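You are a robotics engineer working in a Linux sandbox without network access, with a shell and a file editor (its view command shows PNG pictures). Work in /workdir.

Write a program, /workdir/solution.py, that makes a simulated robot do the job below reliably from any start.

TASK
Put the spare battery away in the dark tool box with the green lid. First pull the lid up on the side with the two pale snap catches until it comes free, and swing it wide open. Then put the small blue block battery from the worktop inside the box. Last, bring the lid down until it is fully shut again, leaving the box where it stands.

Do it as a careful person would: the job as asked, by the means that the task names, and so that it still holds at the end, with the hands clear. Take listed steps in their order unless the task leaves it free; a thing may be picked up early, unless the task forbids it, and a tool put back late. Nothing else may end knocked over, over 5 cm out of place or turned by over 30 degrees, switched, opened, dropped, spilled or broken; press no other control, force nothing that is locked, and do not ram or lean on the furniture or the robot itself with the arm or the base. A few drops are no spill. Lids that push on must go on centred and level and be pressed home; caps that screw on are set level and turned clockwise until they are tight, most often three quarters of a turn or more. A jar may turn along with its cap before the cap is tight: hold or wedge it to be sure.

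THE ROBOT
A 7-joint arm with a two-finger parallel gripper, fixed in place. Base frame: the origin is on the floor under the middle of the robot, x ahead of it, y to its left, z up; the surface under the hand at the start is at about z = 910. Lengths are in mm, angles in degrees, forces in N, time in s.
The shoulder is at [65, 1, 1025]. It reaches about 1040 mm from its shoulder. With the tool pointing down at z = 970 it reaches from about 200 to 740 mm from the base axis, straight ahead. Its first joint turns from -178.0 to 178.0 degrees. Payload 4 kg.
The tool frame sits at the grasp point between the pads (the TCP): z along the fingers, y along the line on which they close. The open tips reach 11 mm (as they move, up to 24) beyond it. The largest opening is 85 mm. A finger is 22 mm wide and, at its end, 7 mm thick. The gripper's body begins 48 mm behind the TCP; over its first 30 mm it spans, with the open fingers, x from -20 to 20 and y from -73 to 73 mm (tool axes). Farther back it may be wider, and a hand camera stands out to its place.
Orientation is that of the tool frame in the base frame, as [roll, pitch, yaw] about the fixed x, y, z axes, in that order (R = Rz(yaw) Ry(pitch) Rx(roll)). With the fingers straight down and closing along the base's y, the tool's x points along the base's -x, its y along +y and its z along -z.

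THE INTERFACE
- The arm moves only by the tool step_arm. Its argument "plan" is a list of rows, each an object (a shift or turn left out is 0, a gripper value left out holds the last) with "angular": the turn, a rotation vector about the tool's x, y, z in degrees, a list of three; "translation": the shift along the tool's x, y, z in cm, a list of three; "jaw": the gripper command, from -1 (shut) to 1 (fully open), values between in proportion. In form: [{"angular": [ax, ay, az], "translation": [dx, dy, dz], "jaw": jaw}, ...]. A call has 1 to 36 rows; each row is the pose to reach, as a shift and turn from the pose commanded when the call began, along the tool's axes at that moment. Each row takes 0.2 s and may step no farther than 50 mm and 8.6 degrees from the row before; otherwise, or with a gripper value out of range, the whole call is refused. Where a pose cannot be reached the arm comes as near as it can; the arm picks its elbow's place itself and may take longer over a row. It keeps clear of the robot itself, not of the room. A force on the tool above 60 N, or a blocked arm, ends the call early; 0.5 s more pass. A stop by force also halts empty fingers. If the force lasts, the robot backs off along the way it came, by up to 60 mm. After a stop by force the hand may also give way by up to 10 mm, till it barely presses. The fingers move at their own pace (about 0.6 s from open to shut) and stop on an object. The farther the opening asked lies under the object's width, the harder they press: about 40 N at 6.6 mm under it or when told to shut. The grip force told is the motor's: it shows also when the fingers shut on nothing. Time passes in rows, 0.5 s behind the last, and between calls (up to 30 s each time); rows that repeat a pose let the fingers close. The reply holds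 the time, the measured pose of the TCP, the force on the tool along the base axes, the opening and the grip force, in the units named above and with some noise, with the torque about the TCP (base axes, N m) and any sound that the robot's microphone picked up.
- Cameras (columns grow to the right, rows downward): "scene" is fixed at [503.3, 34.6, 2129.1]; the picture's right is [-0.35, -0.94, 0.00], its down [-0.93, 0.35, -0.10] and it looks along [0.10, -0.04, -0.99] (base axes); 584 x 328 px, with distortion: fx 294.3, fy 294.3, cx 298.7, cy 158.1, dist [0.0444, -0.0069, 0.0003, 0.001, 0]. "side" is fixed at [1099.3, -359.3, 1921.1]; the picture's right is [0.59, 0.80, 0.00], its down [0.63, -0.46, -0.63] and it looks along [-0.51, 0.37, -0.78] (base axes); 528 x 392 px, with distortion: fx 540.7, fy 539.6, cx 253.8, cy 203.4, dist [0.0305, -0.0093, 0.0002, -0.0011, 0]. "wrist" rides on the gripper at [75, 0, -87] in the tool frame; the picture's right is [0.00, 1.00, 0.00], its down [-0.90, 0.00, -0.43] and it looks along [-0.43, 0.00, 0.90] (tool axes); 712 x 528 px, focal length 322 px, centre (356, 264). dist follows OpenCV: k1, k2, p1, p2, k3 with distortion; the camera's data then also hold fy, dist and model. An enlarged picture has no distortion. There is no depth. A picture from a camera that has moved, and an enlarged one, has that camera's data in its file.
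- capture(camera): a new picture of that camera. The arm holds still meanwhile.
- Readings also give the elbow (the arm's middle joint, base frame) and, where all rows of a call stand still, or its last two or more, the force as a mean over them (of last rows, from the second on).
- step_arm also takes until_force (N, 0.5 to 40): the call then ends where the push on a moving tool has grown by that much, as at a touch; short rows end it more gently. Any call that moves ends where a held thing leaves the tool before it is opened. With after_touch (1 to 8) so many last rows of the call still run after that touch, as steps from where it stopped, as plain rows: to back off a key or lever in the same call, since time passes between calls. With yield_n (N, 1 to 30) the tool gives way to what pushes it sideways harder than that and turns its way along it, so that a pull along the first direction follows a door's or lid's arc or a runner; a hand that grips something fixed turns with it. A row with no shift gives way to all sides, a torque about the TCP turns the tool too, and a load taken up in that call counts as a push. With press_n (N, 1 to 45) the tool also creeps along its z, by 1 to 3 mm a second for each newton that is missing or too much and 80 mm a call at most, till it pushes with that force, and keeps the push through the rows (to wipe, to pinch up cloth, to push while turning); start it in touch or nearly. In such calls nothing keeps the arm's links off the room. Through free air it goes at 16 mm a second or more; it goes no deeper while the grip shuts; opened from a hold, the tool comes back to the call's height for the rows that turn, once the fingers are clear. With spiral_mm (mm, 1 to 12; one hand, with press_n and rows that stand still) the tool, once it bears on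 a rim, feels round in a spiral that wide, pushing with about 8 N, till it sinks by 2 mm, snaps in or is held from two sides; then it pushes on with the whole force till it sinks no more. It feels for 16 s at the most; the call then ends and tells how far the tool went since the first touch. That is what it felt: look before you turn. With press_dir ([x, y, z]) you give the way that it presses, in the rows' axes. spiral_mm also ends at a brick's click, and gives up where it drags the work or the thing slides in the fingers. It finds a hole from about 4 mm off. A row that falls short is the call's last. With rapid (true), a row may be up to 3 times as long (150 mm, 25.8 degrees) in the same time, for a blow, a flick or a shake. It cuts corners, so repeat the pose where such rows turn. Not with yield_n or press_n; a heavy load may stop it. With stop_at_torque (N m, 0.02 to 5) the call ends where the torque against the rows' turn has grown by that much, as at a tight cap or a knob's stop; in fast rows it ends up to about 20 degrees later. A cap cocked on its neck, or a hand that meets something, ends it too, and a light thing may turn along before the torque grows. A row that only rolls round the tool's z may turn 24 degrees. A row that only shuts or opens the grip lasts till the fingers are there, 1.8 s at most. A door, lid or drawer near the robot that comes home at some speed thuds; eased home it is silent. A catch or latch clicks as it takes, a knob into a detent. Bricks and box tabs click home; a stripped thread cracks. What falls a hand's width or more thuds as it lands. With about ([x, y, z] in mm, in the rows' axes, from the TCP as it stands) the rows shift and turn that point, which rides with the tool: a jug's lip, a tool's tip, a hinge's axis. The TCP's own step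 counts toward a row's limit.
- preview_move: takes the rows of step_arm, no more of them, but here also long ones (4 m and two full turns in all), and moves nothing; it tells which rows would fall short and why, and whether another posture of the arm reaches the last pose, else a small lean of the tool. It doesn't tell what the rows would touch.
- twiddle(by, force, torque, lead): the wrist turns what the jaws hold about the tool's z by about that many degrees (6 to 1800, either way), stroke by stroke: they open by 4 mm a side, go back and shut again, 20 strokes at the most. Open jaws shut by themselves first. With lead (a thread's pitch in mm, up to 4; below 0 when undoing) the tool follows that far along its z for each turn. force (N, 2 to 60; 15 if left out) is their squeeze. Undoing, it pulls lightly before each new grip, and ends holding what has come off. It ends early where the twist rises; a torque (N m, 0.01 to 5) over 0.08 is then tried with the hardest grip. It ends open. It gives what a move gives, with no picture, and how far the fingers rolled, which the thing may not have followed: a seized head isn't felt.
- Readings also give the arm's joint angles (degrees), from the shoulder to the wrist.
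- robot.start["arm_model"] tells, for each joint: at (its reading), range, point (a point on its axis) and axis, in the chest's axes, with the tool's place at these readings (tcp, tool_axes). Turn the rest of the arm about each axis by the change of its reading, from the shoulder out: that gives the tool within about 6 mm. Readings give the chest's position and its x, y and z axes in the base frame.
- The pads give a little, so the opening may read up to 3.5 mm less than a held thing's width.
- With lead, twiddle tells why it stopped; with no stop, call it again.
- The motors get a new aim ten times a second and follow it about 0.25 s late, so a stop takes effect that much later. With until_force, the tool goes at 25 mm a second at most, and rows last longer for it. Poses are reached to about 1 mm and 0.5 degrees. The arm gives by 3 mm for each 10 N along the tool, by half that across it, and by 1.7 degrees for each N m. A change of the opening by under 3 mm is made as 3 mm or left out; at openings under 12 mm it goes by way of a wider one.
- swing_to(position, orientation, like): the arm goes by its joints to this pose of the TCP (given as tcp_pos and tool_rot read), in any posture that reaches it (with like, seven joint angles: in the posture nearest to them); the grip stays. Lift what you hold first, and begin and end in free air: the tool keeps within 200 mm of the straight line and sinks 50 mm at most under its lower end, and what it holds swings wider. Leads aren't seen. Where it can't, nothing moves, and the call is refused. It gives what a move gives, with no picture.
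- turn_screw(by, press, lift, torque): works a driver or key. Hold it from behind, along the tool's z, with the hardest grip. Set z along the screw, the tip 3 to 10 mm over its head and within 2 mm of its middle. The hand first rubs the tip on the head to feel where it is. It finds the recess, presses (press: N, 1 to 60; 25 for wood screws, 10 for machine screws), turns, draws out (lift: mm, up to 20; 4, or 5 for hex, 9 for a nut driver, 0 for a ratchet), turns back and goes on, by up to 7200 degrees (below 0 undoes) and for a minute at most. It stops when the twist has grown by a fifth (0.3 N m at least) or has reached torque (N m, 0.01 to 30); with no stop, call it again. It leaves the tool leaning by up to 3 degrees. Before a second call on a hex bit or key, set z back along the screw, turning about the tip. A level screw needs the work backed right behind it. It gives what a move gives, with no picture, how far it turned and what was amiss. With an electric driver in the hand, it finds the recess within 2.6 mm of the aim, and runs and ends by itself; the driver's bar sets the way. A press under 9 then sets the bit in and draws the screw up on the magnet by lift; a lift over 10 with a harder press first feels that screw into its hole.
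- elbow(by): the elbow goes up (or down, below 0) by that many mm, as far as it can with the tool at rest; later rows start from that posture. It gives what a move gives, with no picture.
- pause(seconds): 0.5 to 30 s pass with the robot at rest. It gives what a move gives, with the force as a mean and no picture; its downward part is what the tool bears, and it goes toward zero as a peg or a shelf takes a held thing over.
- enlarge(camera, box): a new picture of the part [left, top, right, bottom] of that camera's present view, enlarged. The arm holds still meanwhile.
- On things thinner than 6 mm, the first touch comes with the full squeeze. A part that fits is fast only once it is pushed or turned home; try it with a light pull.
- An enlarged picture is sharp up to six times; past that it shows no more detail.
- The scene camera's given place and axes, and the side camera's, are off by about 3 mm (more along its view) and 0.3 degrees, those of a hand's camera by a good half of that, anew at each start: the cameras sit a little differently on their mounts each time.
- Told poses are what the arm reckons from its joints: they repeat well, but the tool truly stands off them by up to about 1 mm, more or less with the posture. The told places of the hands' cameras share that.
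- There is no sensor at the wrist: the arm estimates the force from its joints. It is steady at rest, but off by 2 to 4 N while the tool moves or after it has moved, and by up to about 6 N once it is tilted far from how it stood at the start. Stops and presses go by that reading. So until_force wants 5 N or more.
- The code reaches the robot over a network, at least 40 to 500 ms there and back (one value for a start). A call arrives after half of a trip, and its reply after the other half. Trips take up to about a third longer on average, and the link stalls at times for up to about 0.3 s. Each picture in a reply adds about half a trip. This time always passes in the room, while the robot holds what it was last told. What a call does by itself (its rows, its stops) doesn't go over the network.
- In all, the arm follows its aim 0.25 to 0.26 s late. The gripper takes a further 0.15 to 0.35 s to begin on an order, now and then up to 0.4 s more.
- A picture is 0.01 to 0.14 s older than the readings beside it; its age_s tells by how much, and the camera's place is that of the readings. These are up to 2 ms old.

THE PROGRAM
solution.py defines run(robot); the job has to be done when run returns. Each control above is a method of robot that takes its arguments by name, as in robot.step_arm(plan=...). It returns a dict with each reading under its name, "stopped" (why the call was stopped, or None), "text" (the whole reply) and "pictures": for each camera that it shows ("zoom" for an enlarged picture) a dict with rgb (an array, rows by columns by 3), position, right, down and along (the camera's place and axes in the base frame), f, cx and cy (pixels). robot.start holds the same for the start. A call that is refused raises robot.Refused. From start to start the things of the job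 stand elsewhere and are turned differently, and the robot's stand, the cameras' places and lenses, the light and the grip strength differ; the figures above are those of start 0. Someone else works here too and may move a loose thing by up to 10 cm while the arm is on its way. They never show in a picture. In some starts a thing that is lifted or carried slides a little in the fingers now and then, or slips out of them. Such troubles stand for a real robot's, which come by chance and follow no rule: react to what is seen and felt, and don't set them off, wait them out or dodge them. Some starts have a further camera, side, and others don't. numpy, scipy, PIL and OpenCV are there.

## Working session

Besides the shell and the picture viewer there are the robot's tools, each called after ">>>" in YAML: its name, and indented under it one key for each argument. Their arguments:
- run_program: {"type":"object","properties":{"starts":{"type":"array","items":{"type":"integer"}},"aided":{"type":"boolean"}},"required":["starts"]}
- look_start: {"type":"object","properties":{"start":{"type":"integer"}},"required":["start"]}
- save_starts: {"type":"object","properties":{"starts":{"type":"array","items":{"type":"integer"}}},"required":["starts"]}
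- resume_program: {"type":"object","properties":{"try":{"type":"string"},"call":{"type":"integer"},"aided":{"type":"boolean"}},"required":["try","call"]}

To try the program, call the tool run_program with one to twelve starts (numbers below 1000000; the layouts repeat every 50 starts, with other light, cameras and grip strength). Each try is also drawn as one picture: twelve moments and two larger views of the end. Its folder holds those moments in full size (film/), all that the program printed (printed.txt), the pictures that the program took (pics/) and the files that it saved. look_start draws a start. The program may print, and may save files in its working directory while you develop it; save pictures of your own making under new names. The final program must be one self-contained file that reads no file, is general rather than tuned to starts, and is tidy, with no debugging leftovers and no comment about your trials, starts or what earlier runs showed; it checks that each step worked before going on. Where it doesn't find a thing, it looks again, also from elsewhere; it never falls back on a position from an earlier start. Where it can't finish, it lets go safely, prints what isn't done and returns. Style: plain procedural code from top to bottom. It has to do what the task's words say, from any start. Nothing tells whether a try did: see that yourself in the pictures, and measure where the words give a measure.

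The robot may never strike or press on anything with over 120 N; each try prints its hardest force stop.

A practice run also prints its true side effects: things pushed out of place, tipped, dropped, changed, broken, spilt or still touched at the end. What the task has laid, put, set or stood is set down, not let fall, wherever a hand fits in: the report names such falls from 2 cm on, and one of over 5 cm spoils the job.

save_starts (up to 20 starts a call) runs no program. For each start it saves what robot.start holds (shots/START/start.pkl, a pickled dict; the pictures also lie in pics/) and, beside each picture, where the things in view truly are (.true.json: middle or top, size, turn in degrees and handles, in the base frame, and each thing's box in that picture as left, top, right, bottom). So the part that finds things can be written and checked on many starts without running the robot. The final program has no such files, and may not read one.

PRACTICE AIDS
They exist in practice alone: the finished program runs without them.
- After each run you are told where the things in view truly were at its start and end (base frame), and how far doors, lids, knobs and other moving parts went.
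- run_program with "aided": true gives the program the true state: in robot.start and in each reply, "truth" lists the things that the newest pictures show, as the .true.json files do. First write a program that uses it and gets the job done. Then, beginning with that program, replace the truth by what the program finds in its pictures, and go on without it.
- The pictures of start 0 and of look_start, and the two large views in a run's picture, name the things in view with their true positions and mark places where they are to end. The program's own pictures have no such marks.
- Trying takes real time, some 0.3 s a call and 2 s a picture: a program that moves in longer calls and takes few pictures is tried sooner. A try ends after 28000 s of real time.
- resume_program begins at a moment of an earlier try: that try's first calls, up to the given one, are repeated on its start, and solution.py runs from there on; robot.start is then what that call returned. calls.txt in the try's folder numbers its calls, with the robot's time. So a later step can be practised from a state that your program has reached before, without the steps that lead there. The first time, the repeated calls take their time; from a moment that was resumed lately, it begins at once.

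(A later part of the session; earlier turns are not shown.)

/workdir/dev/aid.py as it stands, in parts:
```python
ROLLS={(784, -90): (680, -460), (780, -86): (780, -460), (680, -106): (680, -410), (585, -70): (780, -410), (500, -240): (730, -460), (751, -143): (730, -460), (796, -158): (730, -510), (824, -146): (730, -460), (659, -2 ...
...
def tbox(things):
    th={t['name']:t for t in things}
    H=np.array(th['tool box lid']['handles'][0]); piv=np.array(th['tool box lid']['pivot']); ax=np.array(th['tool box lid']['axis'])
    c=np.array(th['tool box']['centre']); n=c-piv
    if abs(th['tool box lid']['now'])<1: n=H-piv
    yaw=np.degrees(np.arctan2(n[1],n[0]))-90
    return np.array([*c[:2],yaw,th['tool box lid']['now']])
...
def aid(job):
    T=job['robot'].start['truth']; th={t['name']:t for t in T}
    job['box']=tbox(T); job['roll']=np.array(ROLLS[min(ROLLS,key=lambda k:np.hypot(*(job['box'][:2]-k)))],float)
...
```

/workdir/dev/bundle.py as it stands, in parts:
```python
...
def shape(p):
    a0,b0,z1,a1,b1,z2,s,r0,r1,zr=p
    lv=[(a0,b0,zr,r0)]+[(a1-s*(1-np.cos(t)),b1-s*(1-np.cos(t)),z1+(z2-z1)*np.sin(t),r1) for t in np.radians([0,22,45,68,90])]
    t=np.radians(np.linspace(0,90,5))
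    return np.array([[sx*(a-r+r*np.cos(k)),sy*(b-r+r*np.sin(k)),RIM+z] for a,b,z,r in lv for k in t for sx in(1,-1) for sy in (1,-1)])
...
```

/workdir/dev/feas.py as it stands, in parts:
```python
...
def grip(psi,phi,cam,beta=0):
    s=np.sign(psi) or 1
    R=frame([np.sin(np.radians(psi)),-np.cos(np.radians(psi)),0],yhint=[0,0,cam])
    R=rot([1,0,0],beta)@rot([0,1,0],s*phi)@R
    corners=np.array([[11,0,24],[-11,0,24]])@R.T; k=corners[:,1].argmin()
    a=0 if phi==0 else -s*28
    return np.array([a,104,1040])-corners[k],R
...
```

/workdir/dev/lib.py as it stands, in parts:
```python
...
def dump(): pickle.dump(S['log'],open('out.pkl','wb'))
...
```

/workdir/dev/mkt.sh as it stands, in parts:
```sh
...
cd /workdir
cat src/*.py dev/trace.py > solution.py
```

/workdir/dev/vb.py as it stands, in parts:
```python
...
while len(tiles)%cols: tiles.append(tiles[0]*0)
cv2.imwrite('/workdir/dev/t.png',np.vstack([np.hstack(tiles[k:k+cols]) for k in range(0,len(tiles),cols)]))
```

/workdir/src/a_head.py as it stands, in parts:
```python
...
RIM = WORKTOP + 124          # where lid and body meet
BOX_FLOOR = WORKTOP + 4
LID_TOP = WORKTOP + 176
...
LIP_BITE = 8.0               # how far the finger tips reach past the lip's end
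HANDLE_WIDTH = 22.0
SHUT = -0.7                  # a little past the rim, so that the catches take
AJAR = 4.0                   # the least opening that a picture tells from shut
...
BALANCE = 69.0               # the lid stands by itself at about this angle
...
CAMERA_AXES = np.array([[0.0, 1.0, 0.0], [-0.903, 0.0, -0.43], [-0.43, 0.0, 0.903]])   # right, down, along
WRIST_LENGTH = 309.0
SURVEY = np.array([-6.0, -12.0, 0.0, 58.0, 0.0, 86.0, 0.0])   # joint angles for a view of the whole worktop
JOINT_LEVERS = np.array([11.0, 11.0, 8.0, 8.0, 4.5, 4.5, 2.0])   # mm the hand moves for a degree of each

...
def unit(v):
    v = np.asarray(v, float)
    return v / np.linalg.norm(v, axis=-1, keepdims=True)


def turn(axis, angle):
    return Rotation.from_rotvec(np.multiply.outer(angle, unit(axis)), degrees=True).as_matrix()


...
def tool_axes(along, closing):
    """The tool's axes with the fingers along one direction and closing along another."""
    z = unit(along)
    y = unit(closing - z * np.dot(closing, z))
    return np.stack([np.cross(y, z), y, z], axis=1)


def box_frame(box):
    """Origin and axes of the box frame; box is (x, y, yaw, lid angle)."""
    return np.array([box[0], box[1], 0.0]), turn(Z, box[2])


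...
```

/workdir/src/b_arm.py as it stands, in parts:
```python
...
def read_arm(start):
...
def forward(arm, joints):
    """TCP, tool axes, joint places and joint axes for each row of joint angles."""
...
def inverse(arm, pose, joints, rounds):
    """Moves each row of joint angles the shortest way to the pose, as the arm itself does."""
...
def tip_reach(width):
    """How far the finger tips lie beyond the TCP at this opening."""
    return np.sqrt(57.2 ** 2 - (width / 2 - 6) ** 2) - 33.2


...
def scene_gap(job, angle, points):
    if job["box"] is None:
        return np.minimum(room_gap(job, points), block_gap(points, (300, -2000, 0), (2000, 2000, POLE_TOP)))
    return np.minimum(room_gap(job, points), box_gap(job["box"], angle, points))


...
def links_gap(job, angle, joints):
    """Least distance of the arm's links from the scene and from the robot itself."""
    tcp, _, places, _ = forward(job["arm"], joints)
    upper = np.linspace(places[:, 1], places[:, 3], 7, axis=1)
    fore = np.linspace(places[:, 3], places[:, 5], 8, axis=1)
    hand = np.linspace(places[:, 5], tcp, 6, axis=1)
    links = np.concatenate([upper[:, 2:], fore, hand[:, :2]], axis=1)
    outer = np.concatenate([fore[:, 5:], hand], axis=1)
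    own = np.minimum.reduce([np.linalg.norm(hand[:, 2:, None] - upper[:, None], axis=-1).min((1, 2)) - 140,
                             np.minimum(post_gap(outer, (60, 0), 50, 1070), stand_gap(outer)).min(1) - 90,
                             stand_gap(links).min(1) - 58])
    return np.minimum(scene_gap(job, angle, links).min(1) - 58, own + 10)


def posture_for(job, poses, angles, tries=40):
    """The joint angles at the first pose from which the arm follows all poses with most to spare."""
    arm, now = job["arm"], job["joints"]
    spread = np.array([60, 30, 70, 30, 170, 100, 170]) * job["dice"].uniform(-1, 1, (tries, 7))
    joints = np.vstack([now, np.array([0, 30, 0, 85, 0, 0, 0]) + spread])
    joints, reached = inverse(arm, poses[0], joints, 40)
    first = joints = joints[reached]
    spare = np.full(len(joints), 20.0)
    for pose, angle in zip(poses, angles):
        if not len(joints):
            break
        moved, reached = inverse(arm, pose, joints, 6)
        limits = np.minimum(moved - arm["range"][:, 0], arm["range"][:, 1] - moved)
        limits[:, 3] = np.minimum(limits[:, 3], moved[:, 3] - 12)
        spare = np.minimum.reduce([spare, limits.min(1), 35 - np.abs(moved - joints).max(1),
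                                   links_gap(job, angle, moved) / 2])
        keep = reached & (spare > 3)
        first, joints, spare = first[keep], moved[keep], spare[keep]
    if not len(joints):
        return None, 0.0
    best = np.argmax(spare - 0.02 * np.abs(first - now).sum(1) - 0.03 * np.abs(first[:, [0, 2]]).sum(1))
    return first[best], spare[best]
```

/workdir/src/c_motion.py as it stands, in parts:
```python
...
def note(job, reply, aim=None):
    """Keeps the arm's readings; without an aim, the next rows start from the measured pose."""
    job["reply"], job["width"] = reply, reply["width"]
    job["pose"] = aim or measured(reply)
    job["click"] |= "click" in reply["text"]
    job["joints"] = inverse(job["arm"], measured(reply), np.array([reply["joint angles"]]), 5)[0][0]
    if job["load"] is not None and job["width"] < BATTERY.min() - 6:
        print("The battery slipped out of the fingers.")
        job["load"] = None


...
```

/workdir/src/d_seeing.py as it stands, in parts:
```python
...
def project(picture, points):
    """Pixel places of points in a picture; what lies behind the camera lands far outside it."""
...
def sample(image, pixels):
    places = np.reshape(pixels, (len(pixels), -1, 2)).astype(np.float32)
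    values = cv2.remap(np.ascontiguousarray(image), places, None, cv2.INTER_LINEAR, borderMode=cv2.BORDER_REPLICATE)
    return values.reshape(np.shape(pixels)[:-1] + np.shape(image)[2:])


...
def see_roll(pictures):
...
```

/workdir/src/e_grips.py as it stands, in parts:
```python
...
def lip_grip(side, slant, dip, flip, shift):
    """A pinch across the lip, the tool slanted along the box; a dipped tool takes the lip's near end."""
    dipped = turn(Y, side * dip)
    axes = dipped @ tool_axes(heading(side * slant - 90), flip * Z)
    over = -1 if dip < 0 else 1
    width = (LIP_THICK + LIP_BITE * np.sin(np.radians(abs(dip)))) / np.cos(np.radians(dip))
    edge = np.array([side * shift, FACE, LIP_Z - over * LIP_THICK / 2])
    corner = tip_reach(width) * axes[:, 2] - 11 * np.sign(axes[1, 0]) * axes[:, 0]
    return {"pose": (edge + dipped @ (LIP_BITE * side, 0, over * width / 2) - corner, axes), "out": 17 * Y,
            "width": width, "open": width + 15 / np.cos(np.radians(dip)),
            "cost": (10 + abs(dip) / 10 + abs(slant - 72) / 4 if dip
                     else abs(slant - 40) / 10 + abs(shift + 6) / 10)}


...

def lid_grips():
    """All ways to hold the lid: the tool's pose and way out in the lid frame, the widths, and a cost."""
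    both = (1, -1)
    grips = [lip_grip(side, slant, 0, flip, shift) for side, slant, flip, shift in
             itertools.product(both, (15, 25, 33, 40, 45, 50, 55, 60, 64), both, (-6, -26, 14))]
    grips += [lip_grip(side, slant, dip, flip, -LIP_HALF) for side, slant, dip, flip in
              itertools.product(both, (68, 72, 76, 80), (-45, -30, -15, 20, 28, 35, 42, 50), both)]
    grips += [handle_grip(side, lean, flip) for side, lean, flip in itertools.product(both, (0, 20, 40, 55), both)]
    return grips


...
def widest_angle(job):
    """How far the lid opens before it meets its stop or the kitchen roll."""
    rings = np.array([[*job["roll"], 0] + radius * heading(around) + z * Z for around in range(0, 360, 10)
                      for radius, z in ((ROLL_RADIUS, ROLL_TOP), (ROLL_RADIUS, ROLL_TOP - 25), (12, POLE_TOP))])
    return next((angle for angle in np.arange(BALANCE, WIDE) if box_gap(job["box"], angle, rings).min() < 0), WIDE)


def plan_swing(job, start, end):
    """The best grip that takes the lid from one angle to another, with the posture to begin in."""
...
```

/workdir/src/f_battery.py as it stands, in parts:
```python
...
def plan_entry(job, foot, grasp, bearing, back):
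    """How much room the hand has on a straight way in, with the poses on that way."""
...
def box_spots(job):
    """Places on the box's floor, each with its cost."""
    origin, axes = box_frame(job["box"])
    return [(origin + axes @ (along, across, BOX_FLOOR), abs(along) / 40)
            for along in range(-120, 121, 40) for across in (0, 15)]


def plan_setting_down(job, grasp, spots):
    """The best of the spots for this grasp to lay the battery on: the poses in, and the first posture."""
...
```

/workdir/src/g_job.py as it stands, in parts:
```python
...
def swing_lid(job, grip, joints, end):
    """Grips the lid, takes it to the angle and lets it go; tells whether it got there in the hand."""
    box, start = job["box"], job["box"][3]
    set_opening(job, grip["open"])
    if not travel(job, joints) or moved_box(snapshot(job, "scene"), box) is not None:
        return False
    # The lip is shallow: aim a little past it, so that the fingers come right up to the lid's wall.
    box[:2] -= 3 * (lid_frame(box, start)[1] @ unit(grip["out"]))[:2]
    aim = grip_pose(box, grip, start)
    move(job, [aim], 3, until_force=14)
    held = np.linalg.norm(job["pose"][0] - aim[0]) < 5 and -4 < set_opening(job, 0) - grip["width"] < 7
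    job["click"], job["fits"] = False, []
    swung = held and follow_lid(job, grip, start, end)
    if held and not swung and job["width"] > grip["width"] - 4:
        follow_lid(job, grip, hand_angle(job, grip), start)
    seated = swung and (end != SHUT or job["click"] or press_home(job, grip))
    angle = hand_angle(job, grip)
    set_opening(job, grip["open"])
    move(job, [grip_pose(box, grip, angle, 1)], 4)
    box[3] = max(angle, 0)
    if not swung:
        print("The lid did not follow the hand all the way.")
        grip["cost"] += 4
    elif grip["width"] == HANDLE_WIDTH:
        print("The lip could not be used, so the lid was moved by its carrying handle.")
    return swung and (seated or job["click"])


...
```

View /workdir/runs/028_start34/film.png

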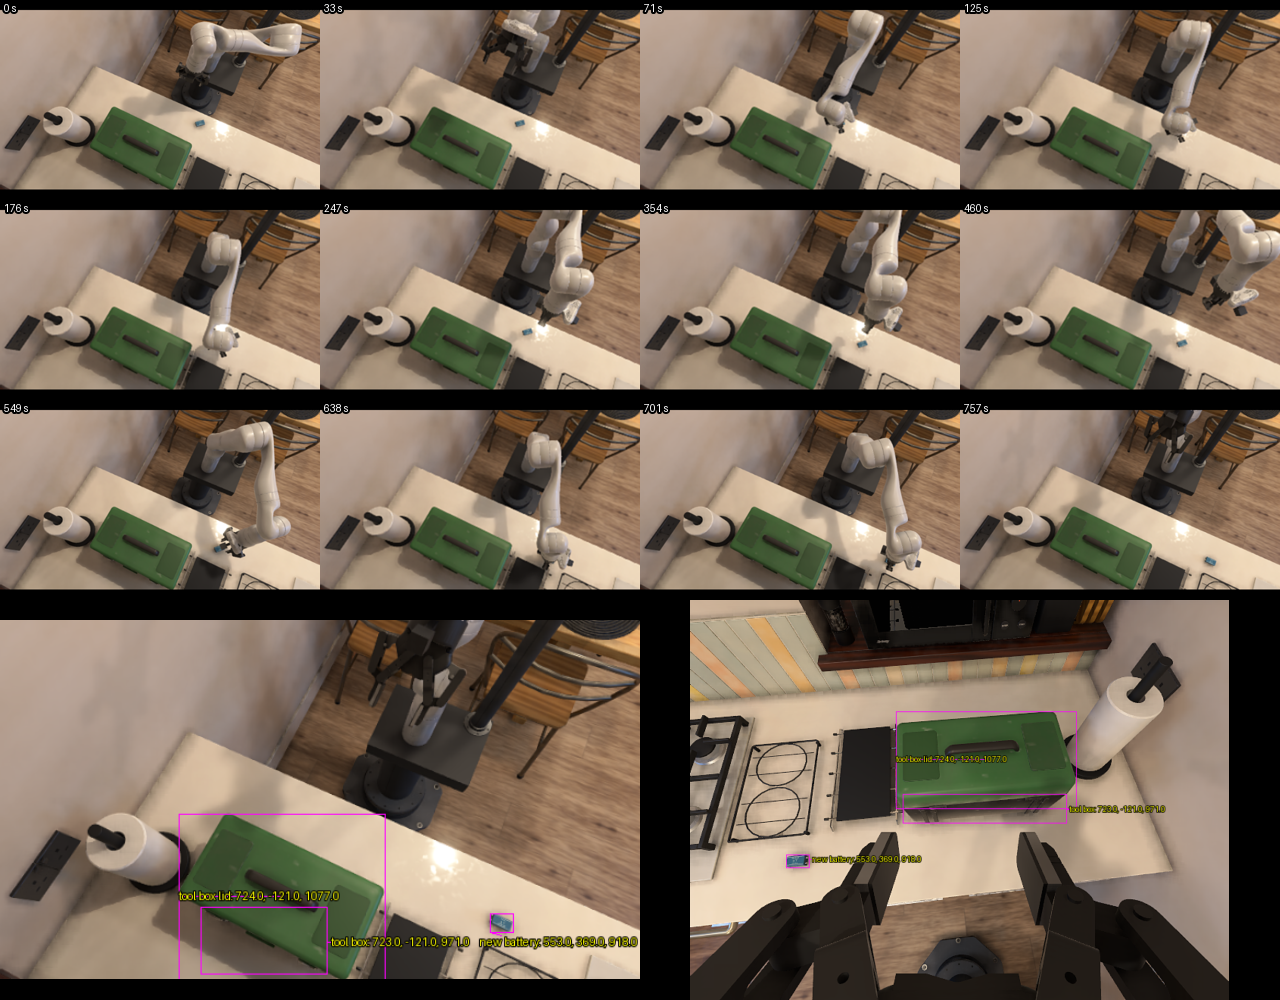

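>>> save_starts:
  starts: [30,31,32,33,34,35,36,37,38,39]

```text
shots/30: start.pkl, pics/000_scene.true.json, pics/000_wrist.true.json, pics/000_side.true.json
shots/31: start.pkl, pics/000_scene.true.json, pics/000_wrist.true.json, pics/000_side.true.json
shots/32: start.pkl, pics/000_scene.true.json, pics/000_wrist.true.json, pics/000_side.true.json
shots/33: start.pkl, pics/000_scene.true.json, pics/000_wrist.true.json, pics/000_side.true.json
shots/34: start.pkl, pics/000_scene.true.json, pics/000_wrist.true.json, pics/000_side.true.json
shots/35: start.pkl, pics/000_scene.true.json, pics/000_wrist.true.json, pics/000_side.true.json
shots/36: start.pkl, pics/000_scene.true.json, pics/000_wrist.true.json, pics/000_side.true.json
shots/37: start.pkl, pics/000_scene.true.json, pics/000_wrist.true.json, pics/000_side.true.json
shots/38: start.pkl, pics/000_scene.true.json, pics/000_wrist.true.json, pics/000_side.true.json
shots/39: start.pkl, pics/000_scene.true.json, pics/000_wrist.true.json, pics/000_side.true.json
```

```bash
cd /workdir && cp solution.py solution_v1.py.bak && cp -r src src_v1 && awk '{print $4}' runs/028_start34/calls.txt | cut -c1-2 | tr '\n' ' ' | head -c 1200; echo; ls runs/028_start34/pics | grep png | tr '\n' ' '; cat dev/aid.py | head -40
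```

```text
st sw sw sw sw sw sw sw sw sw sw pa ca pa ca sw sw pa ca sw sw sw pa ca pa ca sw sw sw pa ca sw sw pa ca st sw sw sw pa ca st st st st sw st st st st pa ca sw pa ca sw sw pa ca st sw sw pa ca st st st st sw st st st st pa ca sw pa ca sw sw pa ca st sw sw pa ca st st st st sw st st st st pa ca sw pa ca sw sw pa ca st sw sw pa ca st st st st st pa ca sw pa ca sw sw pa ca st sw sw sw pa ca st st st st sw st st st st pa ca sw pa ca sw sw pa ca st sw sw pa ca st st st st sw st st st st pa ca sw pa ca sw sw pa ca st sw sw pa ca st st st st sw st st st st pa ca sw pa ca sw sw pa ca st sw sw pa ca st st st st sw st st st st pa ca sw pa ca sw sw pa ca st sw sw pa ca st st st st sw st st st st pa ca sw pa ca sw sw pa ca st sw sw sw pa ca st st st st sw st st st st pa ca sw pa ca sw sw pa ca st sw sw pa ca st st st st sw st st st st pa ca sw pa ca sw sw pa ca st sw sw pa ca st st st st sw st st st st pa ca sw pa ca sw sw pa ca st sw sw pa ca st st st st sw st st st st pa ca sw pa ca sw sw pa ca st sw sw pa ca st st st st sw st st st st pa ca sw pa ca st st sw sw sw 
000_scene.png 000_side.png 000_wrist.png 016_wrist.png 018_scene.png 023_wrist.png 029_wrist.png 031_scene.png 037_wrist.png 042_wrist.png 050_wrist.png 064_scene.png 067_wrist.png 072_wrist.png 078_wrist.png 092_scene.png 095_wrist.png 100_wrist.png 106_wrist.png 119_scene.png 122_wrist.png 127_wrist.png 132_wrist.png 140_scene.png 143_wrist.png 148_wrist.png 155_wrist.png 167_scene.png 170_wrist.png 175_wrist.png 180_wrist.png 193_scene.png 196_wrist.png 201_wrist.png 206_wrist.png 218_scene.png 221_wrist.png 226_wrist.png 231_wrist.png 243_scene.png 246_wrist.png 251_wrist.png 256_wrist.png 268_scene.png 271_wrist.png 275_wrist.png 282_wrist.png 294_scene.png 297_wrist.png 301_wrist.png 307_wrist.png 318_scene.png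 321_wrist.png 325_wrist.png 330_wrist.png 342_scene.png 345_wrist.png 349_wrist.png 354_wrist.png 366_scene.png 369_wrist.png 373_wrist.png 378_wrist.png 390_scene.png 393_wrist.png ROLLS={(784, -90): (680, -460), (780, -86): (780, -460), (680, -106): (680, -410), (585, -70): (780, -410), (500, -240): (730, -460), (751, -143): (730, -460), (796, -158): (730, -510), (824, -146): (730, -460), (659, -225): (780, -460), (668, -155): (680, -460), (491, -167): (730, -460), (752, -150): (730, -410), (529, -40): (730, -410), (707, -200): (730, -510), (548, -117): (680, -460), (862, -151): (780, -460), (757, -95): (680, -410), (741, -114): (730, -410), (824, -171): (730, -460), (642, 23): (680, -410), (682, -122): (730, -460), (788, -61): (730, -460), (725, -208): (730, -460), (811, -94): (780, -410), (604, -221): (730, -510), (766, -160): (780, -460), (667, -150): (680, -410), (772, -107): (780, -510), (557, -175): (680, -460), (599, -173): (730, -460)}
import pickle
np.set_printoptions(precision=1,suppress=True,linewidth=200)
LOG=[]
def tbox(things):
    th={t['name']:t for t in things}
    H=np.array(th['tool box lid']['handles'][0]); piv=np.array(th['tool box lid']['pivot']); ax=np.array(th['tool box lid']['axis'])
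    c=np.array(th['tool box']['centre']); n=c-piv
    if abs(th['tool box lid']['now'])<1: n=H-piv
    yaw=np.degrees(np.arctan2(n[1],n[0]))-90
    return np.array([*c[:2],yaw,th['tool box lid']['now']])
def truth(job,tag=''):
    r=job['robot'].capture(camera='scene'); th={t['name']:t for t in r['truth']}
    rp=job['reply']
    print(tag,'lid',th.get('tool box lid',{}).get('now'),[th.get('tool box',{}).get(k) for k in ('centre','yaw','tilt')],'w',rp['width'],rp['gripper_force'],'F',rp['wrist_force'],'T',rp['ft_torque'],rp['stopped'] if 'stopped' in rp else '')
    return r['truth']
def new_job(robot):
    job=dict(robot=robot,arm=read_arm(robot.start),dice=np.random.default_rng(0),box=None,roll=None,load=None,click=False,balance=BALANCE,grips=lid_grips())
    note(job,robot.start); return job
def aid(job):
    T=job['robot'].start['truth']; th={t['name']:t for t in T}
    job['box']=tbox(T); job['roll']=np.array(ROLLS[min(ROLLS,key=lambda k:np.hypot(*(job['box'][:2]-k)))],float)
def rec(job,pic,tag):
    r=job['robot'].capture(camera='scene')
    LOG.append(dict(tag=tag,pic=pic,truth=r['truth'],pose=job['pose'],roll=job['roll'])); pickle.dump(LOG,open('out.pkl','wb'))
def lift(job):
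    p,R=job['pose']
    return move(job,[(p+60*Z,turn(Y,-8)@R),(p+170*Z,turn(Y,-35)@R)],30)
def lid_corners(box,angle):
    o,A=lid_frame(box,angle)
    return o+np.array(list(itertools.product((-200,200),(-104,104),(RIM,LID_TOP))))@A.T
```

```bash
cd /workdir && nproc && cat > dev/off.py <<'EOF'
import glob,pickle,json,time,sys,os
for f in sorted(glob.glob(os.environ.get('SRC','/workdir/src')+'/*.py')): exec(compile(open(f).read(),f,'exec'))
exec(open('/workdir/dev/aid.py').read())
_lg,_hg=lip_grip,handle_grip
def lip_grip(side,slant,dip,flip,shift): return dict(_lg(side,slant,dip,flip,shift),name=(side*slant,dip,flip,shift))
def handle_grip(side,lean,flip): return dict(_hg(side,lean,flip),name=('handle',side*lean,flip))
def loadpic(p):
    d=json.load(open(p+'.json')); d['rgb']=cv2.imread(p+'.png')[...,::-1]
    return {k:np.array(v) if isinstance(v,list) else v for k,v in d.items()}
def things(i):
    T={}
    for f in glob.glob(f'/workdir/shots/{i}/pics/*.true.json'):
        for t in json.load(open(f))['things']: T[t['name']]=t
    return T
def mkjob(i,box,roll):
    s=pickle.load(open(f'/workdir/shots/{i}/start.pkl','rb')); arm=read_arm(s); p,R,_,_=forward(arm,SURVEY[None])
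    return dict(arm=arm,joints=SURVEY.copy(),pose=(p[0],R[0]),dice=np.random.default_rng(0),box=np.array(box,float),roll=np.array(roll,float),load=None,width=44,balance=BALANCE,grips=lid_grips(),fits=[])
EOF
cat > dev/q1.py <<'EOF'
exec(open('/workdir/dev/off.py').read())
print(open('/workdir/runs/028_start34/pics/016_wrist.json').read()[:400])
LAY={}
for i in range(40):
    T=things(i); b=tbox(T.values())
    if i<30: r=np.array(ROLLS[min(ROLLS,key=lambda k:np.hypot(*(b[:2]-k)))],float)
    else:
        d=f'/workdir/runs/028_start{i}/pics/'; fs=sorted(glob.glob(d+'*.png')); fs=[f for f in fs if '000_' not in f][:2]
        r=see_roll([loadpic(f[:-4]) for f in fs]); r=np.round((r-(680,-460))/50)*50+(680,-460)
    LAY[i]=(b,r,np.array(T['new battery']['centre']) if 'new battery' in T else None,T.get('new battery',{}).get('yaw'))
    print(i,b[:2],round(b[2]%360),r,'rel',b[:2]-r)
pickle.dump(LAY,open('/workdir/dev/lay40.pkl','wb'))
EOF
python3 dev/q1.py
```

```text
2
{"position": [411.1, -35.8, 1561.5], "right": [-0.1056, -0.9944, -0.0037], "down": [-0.9185, 0.099, -0.3829], "along": [0.3811, -0.0371, -0.9238], "f": 322.4, "cx": 356.0, "cy": 264.0, "age_s": 0.107}
0 [784. -90.] 167 [ 680. -460.] rel [104. 370.]
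1 [780. -86.] 196 [ 780. -460.] rel [  0. 374.]
2 [ 680. -106.] 185 [ 680. -410.] rel [  0. 304.]
3 [585. -70.] 315 [ 780. -410.] rel [-195.  340.]
4 [ 500. -240.] 80 [ 730. -460.] rel [-230.  220.]
5 [ 751. -143.] 153 [ 730. -460.] rel [ 21. 317.]
6 [ 796. -158.] 332 [ 730. -510.] rel [ 66. 352.]
7 [ 824. -146.] 14 [ 730. -460.] rel [ 94. 314.]
8 [ 659. -225.] 168 [ 780. -460.] rel [-121.  235.]
9 [ 668. -155.] 26 [ 680. -460.] rel [-12. 305.]
10 [ 491. -167.] 95 [ 730. -460.] rel [-239.  293.]
11 [ 752. -150.] 344 [ 730. -410.] rel [ 22. 260.]
12 [529. -40.] 185 [ 730. -410.] rel [-201.  370.]
13 [ 707. -200.] 4 [ 730. -510.] rel [-23. 310.]
14 [ 548. -117.] 188 [ 680. -460.] rel [-132.  343.]
15 [ 862. -151.] 179 [ 780. -460.] rel [ 82. 309.]
16 [757. -95.] 336 [ 680. -410.] rel [ 77. 315.]
17 [ 741. -114.] 30 [ 730. -410.] rel [ 11. 296.]
18 [ 824. -171.] 192 [ 730. -460.] rel [ 94. 289.]
19 [642.  23.] 179 [ 680. -410.] rel [-38. 433.]
20 [ 682. -122.] 211 [ 730. -460.] rel [-48. 338.]
21 [788. -61.] 345 [ 730. -460.] rel [ 58. 399.]
22 [ 725. -208.] 197 [ 730. -460.] rel [ -5. 252.]
23 [811. -94.] 5 [ 780. -410.] rel [ 31. 316.]
24 [ 604. -221.] 165 [ 730. -510.] rel [-126.  289.]
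25 [ 766. -160.] 175 [ 780. -460.] rel [-14. 300.]
26 [ 667. -150.] 345 [ 680. -410.] rel [-13. 260.]
27 [ 772. -107.] 359 [ 780. -510.] rel [ -8. 403.]
28 [ 557. -175.] 190 [ 680. -460.] rel [-123.  285.]
29 [ 599. -173.] 203 [ 730. -460.] rel [-131.  287.]
30 [785. -30.] 177 [ 730. -460.] rel [ 55. 430.]
31 [ 676. -151.] 21 [ 730. -410.] rel [-54. 259.]
32 [574. -78.] 102 [ 730. -410.] rel [-156.  332.]
33 [ 690. -272.] 350 [ 680. -510.] rel [ 10. 238.]
34 [ 723. -121.] 269 [ 780. -460.] rel [-57. 339.]
35 [ 774. -241.] 21 [ 780. -510.] rel [ -6. 269.]
36 [ 608. -144.] 138 [ 780. -460.] rel [-172.  316.]
37 [ 829. -125.] 14 [ 730. -460.] rel [ 99. 335.]
38 [ 595. -210.] 186 [ 730. -460.] rel [-135.  250.]
39 [ 789. -192.] 354 [ 730. -460.] rel [ 59. 268.]
```

```bash
cd /workdir && cat > dev/q2.py <<'EOF'
exec(open('/workdir/dev/off.py').read())
LAY=pickle.load(open('/workdir/dev/lay40.pkl','rb'))
b,r,_,_=LAY[34]; job=mkjob(34,b,r); W=widest_angle(job); print('widest',W)
for a,c in ((0,W-2),(0,69),(69,W-2),(W,SHUT)):
    p=plan_swing(job,a,c); print(a,c,p and (round(p[0]),p[1]['name'],p[2]))
job['box'][3]=W
for pitch in (0,15,30,45,55,-15,-30,-45):
    grasp=dict(height=17,width=26,open=44,pitch=pitch); ok=[]
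    print('pitch',pitch,'current planner',plan_setting_down(job,grasp,box_spots(job)) is not None,end=' ')
    n=0
    for (foot,cost),bearing in itertools.product(box_spots(job),job['box'][2]+np.arange(0,360,22.5)):
        gap,poses=plan_entry(job,foot,grasp,bearing,(RIM+25-foot[2])/np.cos(np.radians(pitch)))
        if gap>6:
            n+=1; q,sp=posture_for(job,poses,[W]*7)
            if q is not None: ok.append((foot[:2].round().tolist(),round(bearing%360),round(gap),round(sp)))
    print(n,len(ok),ok[:6])
EOF
time python3 dev/q2.py
```

```text
widest 105.0
0 103.0 None
0 69 None
69 103.0 (6, (72, 35, -1, -35.0), array([ 16.9,  32. ,  -1.2,  51.4,  60.8,  85.6, 119.6]))
105.0 -0.7 None
pitch 0 current planner False 123 0 []
pitch 15 current planner False 113 0 []
pitch 30 current planner False 30 0 []
pitch 45 current planner False 12 0 []
pitch 55 current planner False 0 0 []
pitch -15 current planner False 50 0 []
pitch -30 current planner False 16 0 []
pitch -45 current planner False 0 0 []
real	0m26.412s
user	0m26.518s
sys	0m0.062s
```

```bash
cd /workdir && cat > dev/q3.py <<'EOF'
exec(open('/workdir/dev/off.py').read())
LAY=pickle.load(open('/workdir/dev/lay40.pkl','rb'))
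b,r,_,_=LAY[34]; job=mkjob(34,b,r); W=105; job['box'][3]=W; arm=job['arm']; print(arm['range'].T)
o,A=box_frame(job['box']); res=[]
for pitch in (15,25,35,45):
    grasp=dict(height=17,width=26,open=44,pitch=pitch)
    for al,ac,bear in itertools.product(range(-120,41,20),(-35,-10,15,40),range(-45,46,15)):
      for sg in (1,-1):
        grasp['pitch']=sg*pitch
        foot=o+A@(al,ac,BOX_FLOOR); B=job['box'][2]+bear+(0 if sg>0 else 180)
        gap,poses=plan_entry(job,foot,grasp,B,(RIM+25-foot[2])/np.cos(np.radians(pitch)))
        if gap>6:
            sp=np.array([60,30,120,30,170,100,170])*job['dice'].uniform(-1,1,(60,7))
            q,ok=inverse(arm,poses[-1],np.array([0,30,0,85,0,0,0])+sp,30)
            if ok.any():
                q=q[ok]; g=links_gap(job,W,q); k=g.argmax(); res.append((g[k],gap,sg*pitch,al,ac,bear,q[k].round()))
for x in sorted(res,key=lambda x:-min(x[0],x[1]))[:25]: print(round(x[0]),round(x[1]),*x[2:])
EOF
time python3 dev/q3.py
```

```text
[[-175. -126. -175.    2. -175. -117. -175.]
 [ 175.  126.  175.  145.  175.  117.  175.]]
2 9 45 20 -10 0 [ 30.  78.  95.  49. 138. -85. 111.]
-6 13 35 -20 -10 0 [ 29.  76.  99.  46. -53.  93. -67.]
-8 7 45 20 15 15 [ 36.  77.  94.  62. 134. -70. 128.]
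-8 8 45 20 15 0 [ 25.  79.  95.  38. -43.  90. -73.]
-9 16 35 -20 15 15 [ 33.  72.  89.  55. -47.  78. -52.]
-11 11 35 -40 40 30 [ 36.  76. 100.  62. -63.  75. -32.]
-13 9 45 40 -10 0 [ 29.  79.  97.  50. -44.  84. -66.]
-13 8 35 -20 15 0 [ 23.  77. 102.  34. -58.  98. -71.]
-17 13 25 -60 15 15 [ 29.  70.  89.  48. 126. -87. 127.]
-18 6 45 20 -35 -15 [ 22.  79.  95.  32. -42. 102. -85.]
-18 13 25 -60 -10 0 [ 27.  70.  86.  43. -50.  94. -70.]
-21 8 45 40 15 0 [-159.  -78.  -86.   36.  -43.   88.  -71.]
-21 13 35 0 -10 0 [ 28.  76.  99.  47. -53.  92. -65.]
-21 16 35 0 15 15 [ 31.  70.  84.  56. -42.  74. -53.]
-22 22 15 0 15 45 [ -5.  48.   1.  54.  10.  67. -43.]
-23 22 15 -20 15 45 [ -7.  48.  -8.  54.  18.  68. -48.]
-23 6 25 -60 40 30 [ 29.  73.  97.  52. -66.  85. -34.]
-23 22 15 20 15 45 [ -7.  48.   1.  53.   9.  67. -40.]
-23 8 15 -100 15 45 [ 11.  48.  18.  54.  -3.  68. -45.]
-23 7 45 40 15 15 [ 34.  77.  94.  62. 133. -69. 130.]
-24 22 15 40 15 45 [ -9.  49.  -0.  52.  10.  67. -39.]
-26 8 35 0 15 0 [ 22.  75.  94.  35. -51.  94. -71.]
-26 22 15 -40 15 45 [-11.  50. -22.  54.  30.  70. -56.]
-26 22 15 -80 15 45 [ 13.  49.  28.  55. 168. -68. 142.]
-27 15 35 -20 40 30 [ 34.  80. 107.  63. -71.  79. -28.]
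real	0m9.067s
user	0m9.090s
sys	0m0.052s
```

```bash
cd /workdir && cat dev/wire.py; cat runs/022_start18/printed.txt | head -30; grep -A12 "plan_lid" runs/021_start18/trace.txt | cut -c1-160 | head -40
```

```text
import sys; sys.path.insert(0,'/workdir/dev')
from lib import *
import itertools
Ls=pickle.load(open('dev/layouts.pkl','rb'))
def line(im,cam,a,b,k,col):
    P=np.linspace(a,b,20); 
    ok=(P-cam['position'])@cam['along']>100
    uv=proj(cam,P[ok]); uv=uv[(np.abs(uv-300)<600).all(1)]
    if len(uv)>1: cv2.polylines(im,[np.round((uv+.5)*k).astype(np.int32)],False,col,1)
def box(im,cam,lo,hi,k,col=(255,255,0)):
    C=np.array(list(itertools.product(*zip(lo,hi))),float)
    for i,j in itertools.combinations(range(8),2):
        if (C[i]!=C[j]).sum()==1: line(im,cam,C[i],C[j],k,col)
def cyl(im,cam,c,r,zs,k,col=(0,255,255)):
    a=np.linspace(0,2*np.pi,25)
    for z in zs:
        P=np.stack([c[0]+r*np.cos(a),c[1]+r*np.sin(a),0*a+z],1)
        for p,q in zip(P,P[1:]): line(im,cam,p,q,k,col)
out=[]
for i,cn in ((6,'side'),(10,'side'),(23,'scene'),(26,'scene'),(7,'side'),(2,'side')):
    cam=pickle.load(open(f'shots/{i}/start.pkl','rb'))['pictures'][cn]; k=1.5
    im=cv2.resize(cam['rgb'],None,fx=k,fy=k); o=np.array([*Ls[i]['off'],0]); roll=np.array([680,-460,0])+o
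    cyl(im,cam,roll,60,(928,1156),k); cyl(im,cam,roll,80,(910,925),k); cyl(im,cam,roll,12,(1240,),k)
    box(im,cam,o+(1000,-585,1040),o+(1100,310,1065),k); box(im,cam,o+(1000,-585,1500),o+(1100,310,1525),k)
    box(im,cam,o+(330,-585,910),o+(1050,310,910.1),k,(255,0,0))
    cyl(im,cam,(-44,164),25,(745,1000,1200,1400,1500),k,(255,0,255)); box(im,cam,(-130,70,1500),(50,260,1620),k,(255,0,255))
    t=np.zeros((590,880,3),np.uint8); t[:im.shape[0],:im.shape[1]]=im; out.append(t)
cv2.imwrite('dev/t.png',np.vstack([np.hstack(out[i:i+2]) for i in (0,2,4)])[...,::-1])
start 119.2 z 939.5 w 25.8 g 24.7 (array([-0.5, -0.3, 24.5]), 0) None
0 120.0 z 942.3 w 25.8 g 24.8 (array([ 0.9, -0.2, 23.9]), 0) None
1 120.9 z 945.5 w 25.8 g 25.6 (array([ 0.3,  0. , 23.8]), 0) None
2 121.7 z 949.0 w 25.8 g 24.8 (array([ 0.3,  0.7, 24.3]), 0) None
3 122.6 z 953.2 w 26.5 g 0.1 (array([-7.7,  1.9, 36.1]), 0) None
4 123.1 z 953.0 w 0.0 g 19.5 (array([-7.1,  2.4, 36.3]), 0) stopped in row 1: the held thing left the tool; the commanded pose is now the measured one
 plan_lid ( 103.0) -> (('handle', -40, 1) [-21.7  43.   -1.   36.6 -21.9  67.   35.9] 103.0) [3.8s] 
  travel True 4 calls [ 809.4 -174.4 1152.3] [-22.  43.  -1.  37. -22.  67.  36.]
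  picture 7 scene
  moved_box (<pic> [ 824.3 -171.2  192.2    0. ]) -> None [0.0s] 
     . t 65.7 [809.6, -174.9, 1117.6] w 22.1 F [1.0, -1.2, -0.7]  
     . t 67.5 [808.6, -169.5, 1123.4] w 22.1 F [4.9, -2.9, -3.3]  
     . t 74.4 [766.2, 25.3, 1127.0] w 22.1 F [0.9, 0.9, -0.5]  
     . t 76.2 [764.5, 33.3, 1117.9] w 22.1 F [0.1, 0.8, -1.9]  
  hand_angle ( ('handle', -40, 1)) -> 103.0 [0.0s] 
 swing_lid  -> True [1.1s] box [ 824.3 -171.2  192.2  103. ] TRUE lid 105.0 box [824.0, -171.0, 971.0] 12.0 bat [[605.0, 12.0, 918.0], -95.0, 0]
  picture 8 scene
  moved_box (<pic> [ 824.3 -171.2  192.2  103. ]) -> None [0.0s] 
  travel True 6 calls [ 461.8 -189.1 1342.4] [ 64. -37.  70.  75.  -5.  71. -42.]
--
 plan_lid ( -0.7) -> (('handle', -40, 1) [ 30.2  50.1   2.6  92.6 115.6  83.3 -47.3] -0.7) [4.9s] 
  travel True 11 calls [ 753.6   65.9 1105.8] [ 30.  50.   3.  93. 116.  83. -47.]
  picture 23 scene
  moved_box (<pic> [ 821.8 -172.7  192.4  105. ]) -> None [0.0s] 
     . t 273.1 [761.5, 30.7, 1115.8] w 22.1 F [-0.5, 0.1, 1.8]  
     . t 274.9 [762.8, 25.0, 1123.3] w 22.1 F [-1.4, 2.1, -0.9]  
     . t 281.8 [805.8, -171.0, 1123.5] w 22.1 F [-2.3, 1.6, -7.6]  
     . t 283.6 [807.4, -178.7, 1115.6] w 22.1 F [-1.8, 4.6, -5.9]  heard: click
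  hand_angle ( ('handle', -40, 1)) -> -0.7 [0.0s] 
 swing_lid  -> True [4.1s] box [ 822.4 -175.5  192.4    0. ] TRUE lid -0.0 box [825.0, -174.0, 971.0] 13.0 bat [[826.0, -174.0, 922.0], 13.0, 0]
  picture 24 scene
  moved_box (<pic> [ 822.4 -175.5  192.4    0. ]) -> None [0.0s] 
  travel True 4 calls [ 616.   -10.4 1347.9] [  2.  22. -30.  38.  47.  98. -74.]
```

```bash
cd /workdir && cat > dev/q4.py <<'EOF'
exec(open('/workdir/dev/off.py').read())
tiles=[]
for i in range(40):
    s=pickle.load(open(f'/workdir/shots/{i}/start.pkl','rb')); arm=read_arm(s); _,_,P,Ax=forward(arm,np.array([s['joint angles']]))
    e,w=P[0,3],P[0,5]; d=unit(w-e)
    for cn,pic in s['pictures'].items():
        if cn=='wrist': continue
        eye=np.array(pic['position']); v=unit((e+w)/2-eye); side=unit(np.cross(d,v)); px=project(pic,np.array([e,w])); H,Wd=pic['rgb'].shape[:2]
        if (px<15).any() or (px>(Wd-15,H-15)).any() or abs(v@d)>0.45: continue
        a,b=np.meshgrid(np.arange(-60,390),np.arange(-90,91)); im=sample(pic['rgb'],project(pic,e+a[...,None]*d+b[...,None]*side)).copy()
        for t in np.linspace(0,np.linalg.norm(w-e),8):
            for r,c in ((58,(255,0,0)),(40,(0,255,0))):
                for sg in (1,-1): cv2.circle(im,(int(t+60),90+sg*r),2,c,-1)
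        res=np.linalg.norm((e+w)/2-eye)/pic['f']
        cv2.putText(im,f'{i} {cn} ax6 {abs(Ax[0,5]@side):.1f} ax4 {abs(Ax[0,3]@side):.1f}',(5,14),0,0.45,(255,255,0),1); tiles.append((res,im))
print(len(tiles)); T=[t for _,t in sorted(tiles,key=lambda t:t[0])[:15]]
while len(T)%3: T.append(T[0]*0)
cv2.imwrite('/workdir/dev/t.png',np.vstack([np.hstack(T[k:k+3]) for k in range(0,len(T),3)])[...,::-1])
EOF
python3 dev/q4.py
```

```text
24
```

View /workdir/dev/t.png

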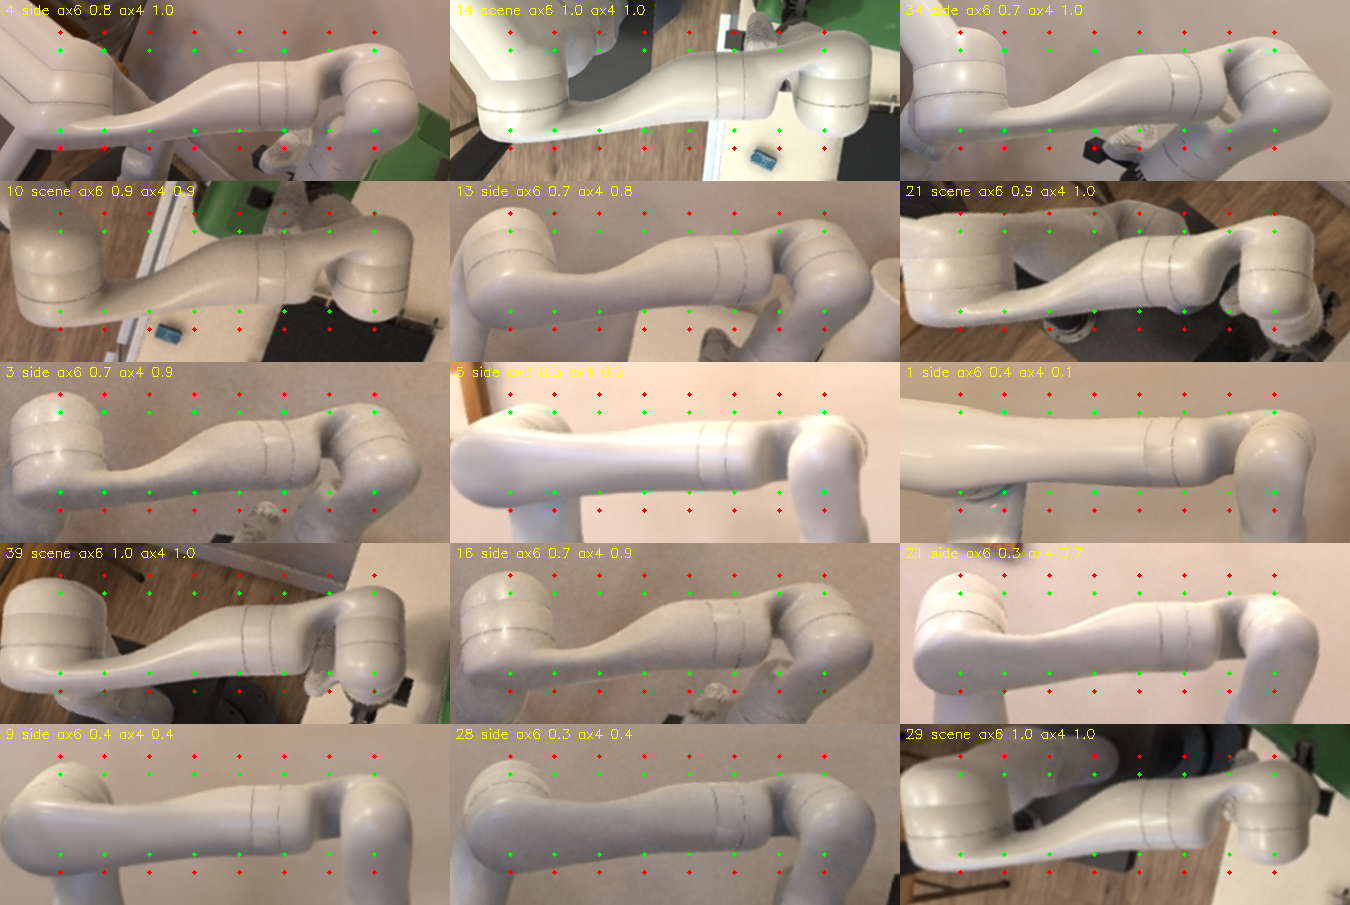

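```bash
cd /workdir && python3 - <<'EOF'
def sub(f,a,b):
    s=open(f).read(); assert s.count(a)==1,(f,a,s.count(a)); open(f,'w').write(s.replace(a,b))
sub('src/a_head.py','''WRIST_LENGTH = 309.0
''','''WRIST_LENGTH = 309.0
LINK_RADII = np.array([58] * 6 + [56, 48, 43, 41, 43, 53, 58, 58, 58])   # from the upper arm to the wrist
''')
sub('src/b_arm.py','''np.minimum(scene_gap(job, angle, links).min(1) - 58, own + 10)''','''np.minimum((scene_gap(job, angle, links) - LINK_RADII).min(1), own + 10)''')
sub('src/b_arm.py','''def posture_for(job, poses, angles, tries=40):''','''def posture_for(job, poses, angles):''')
sub('src/b_arm.py','''np.array([60, 30, 70, 30, 170, 100, 170]) * job["dice"].uniform(-1, 1, (tries, 7))''','''np.array([60, 40, 110, 30, 170, 100, 170]) * job["dice"].uniform(-1, 1, (70, 7))''')
s=open('src/e_grips.py').read()
a=s.index('def handle_grip'); b=s.index('def lid_grips')
s=s[:a]+'''def handle_grip(lean, tilt, flip):
    """The carrying handle between the pads, the tool leaning along it and tilted round it."""
    tilted = turn(X, tilt)
    axes = tilted @ turn(Y, -lean) @ tool_axes(-Z, flip * Y)
    width = HANDLE_WIDTH * tilted[1, 1] + HANDLE_THICK * abs(tilted[1, 2])
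    lowest = 11 * abs(axes[2, 0]) + (width / 2 + 16) * abs(axes[2, 1])
    tips = HANDLE + (LID_TOP + 6 + lowest - HANDLE[2]) / tilted[2, 2] * tilted[:, 2]
    return {"pose": (tips - tip_reach(width) * axes[:, 2], axes), "out": 35 * tilted[:, 2], "on lip": False,
            "width": width, "open": width + 18, "cost": 40 + abs(abs(lean) - 30) / 10 + abs(tilt) / 5}


'''+s[b:]
open('src/e_grips.py','w').write(s)
sub('src/e_grips.py','''    grips += [handle_grip(side, lean, flip) for side, lean, flip in itertools.product(both, (0, 20, 40, 55), both)]
''','''    grips += [handle_grip(lean, tilt, flip) for lean, tilt, flip in
              itertools.product((0, 20, -20, 40, -40, 55, -55), (0, 12, -12, 24, -24), both)]
''')
sub('src/e_grips.py','''            "width": width, "open": width + 15 / np.cos(np.radians(dip)),
''','''            "on lip": True, "width": width, "open": width + 15 / np.cos(np.radians(dip)),
''')
sub('src/g_job.py','elif grip["width"] == HANDLE_WIDTH:','elif not grip["on lip"]:')
sub('src/a_head.py','''HANDLE_WIDTH = 22.0
''','''HANDLE = np.array([0.0, 0.0, LID_TOP + 22])
HANDLE_WIDTH = 22.0
HANDLE_THICK = 12.0
''')
for f in ('dev/off.py','dev/trace.py'):
    sub(f,"def handle_grip(side,lean,flip): return dict(_hg(side,lean,flip),name=('handle',side*lean,flip))","def handle_grip(lean,tilt,flip): return dict(_hg(lean,tilt,flip),name=('handle',lean,tilt,flip))")
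EOF
time python3 dev/q2.py; python3 - <<'EOF'
import cv2,numpy as np
T=[cv2.resize(cv2.imread(f),(600,600)) for f in ('/workdir/runs/004_start9/pics/003_zoom.png','/workdir/runs/006_start9/pics/017_zoom.png','/workdir/runs/006_start9/pics/020_zoom.png')]
cv2.imwrite('/workdir/dev/t.png',np.hstack(T))
EOF
```

```text
widest 105.0
0 103.0 (-26, ('handle', -20, 24, 1), array([-41.8,  51.9, -79.6,  36. ,  37.6,  91.1,  91.3]))
0 69 (-23, ('handle', 40, 12, 1), array([  6.1,  47.4, -10.6,  28.6,  50.2,  99.3,  82.8]))
69 103.0 (6, (72, 35, -1, -35.0), array([ 17.9,  31.9,   1. ,  51.5,  59.5,  85. , 120. ]))
105.0 -0.7 (-26, ('handle', -20, 24, -1), array([-76.8,  73.4, -32.6, 129.7, -87.5,  94.6, 125.3]))
pitch 0 current planner False 123 0 []
pitch 15 current planner False 113 0 []
pitch 30 current planner False 30 0 []
pitch 45 current planner False 12 0 []
pitch 55 current planner False 0 0 []
pitch -15 current planner False 50 0 []
pitch -30 current planner False 16 0 []
pitch -45 current planner False 0 0 []
real	0m38.431s
user	0m38.222s
sys	0m0.068s
```

```bash
cd /workdir && cat > dev/q3.py <<'EOF'
exec(open('/workdir/dev/off.py').read())
LAY=pickle.load(open('/workdir/dev/lay40.pkl','rb'))
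b,r,_,_=LAY[34]; job=mkjob(34,b,r); W=105; job['box'][3]=W; arm=job['arm']
o,A=box_frame(job['box']); res=[]
for pitch in (15,22,30,38,45):
    grasp=dict(height=17,width=26,open=44,pitch=pitch)
    for al,ac,bear in itertools.product(range(-100,61,20),(-40,-20,0,20,40),range(-30,61,15)):
      for sg in (1,-1):
        grasp['pitch']=sg*pitch
        foot=o+A@(al,ac,BOX_FLOOR); B=job['box'][2]+bear+(0 if sg>0 else 180)
        gap,poses=plan_entry(job,foot,grasp,B,(RIM+25-foot[2])/np.cos(np.radians(pitch)))
        if gap>5:
            sp=np.array([60,40,120,30,170,100,170])*job['dice'].uniform(-1,1,(70,7))
            q,ok=inverse(arm,poses[-1],np.array([0,30,0,85,0,0,0])+sp,30)
            if ok.any():
                q=q[ok]; g=links_gap(job,W,q); k=g.argmax()
                if g[k]>0: res.append((g[k],gap,sg*pitch,al,ac,bear,q[k].round(),posture_for(job,poses,[W]*7),posture_for(job,poses[::-1],[W]*7)[1]))
for x in sorted(res,key=lambda x:-min(x[0],x[1]))[:25]: print(round(x[0]),round(x[1]),*x[2:])
EOF
time python3 dev/q3.py
```

```text
15 9 38 -20 20 15 [ 34.  76.  95.  55. -51.  79. -52.] (array([ 35.9,  62.8,  91.9,  33.5, -38.7,  99.4, -63.6]), np.float64(7.293114990125741)) 7.478457613660044
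14 9 45 20 0 0 [-155.  -77.  -91.   41.  142.  -85.  108.] (None, 0.0) 0.0
18 8 38 -20 0 0 [ 28.  76.  93.  42. -46.  92. -71.] (None, 0.0) 0.0
7 9 45 20 20 15 [ 35.  78.  95.  60. -48.  71. -52.] (array([ 41.2,  70.4, 111.1,  42.5, 130.9, -97.7, 123. ]), np.float64(3.3648830737306668)) 3.5545759259998064
7 15 30 -40 20 15 [ 30.  75. 100.  50. -61.  88. -50.] (array([ 27. ,  63.6, 104.2,  24. , -60.5, 108.7, -62.7]), np.float64(3.3858715282751035)) 3.0212403520880287
5 7 30 -60 40 30 [ 33.  77. 104.  57. 111. -84. 147.] (None, 0.0) 0.0
4 14 38 0 0 0 [ 27.  76.  96.  43. -49.  91. -68.] (None, 0.0) 0.0
3 16 30 -40 0 0 [ 26.  74.  94.  40. -53.  95. -70.] (None, 0.0) 0.0
2 6 30 -40 0 15 [ 33.  74.  98.  57. -58.  85. -47.] (None, 0.0) 0.0
2 14 38 0 20 15 [ 32.  76.  96.  56. -52.  78. -50.] (None, 0.0) 0.0
0 7 30 -60 20 30 [ 36.  76. 104.  63. -69.  82. -30.] (None, 0.0) 0.0
real	0m16.284s
user	0m16.366s
sys	0m0.040s
```

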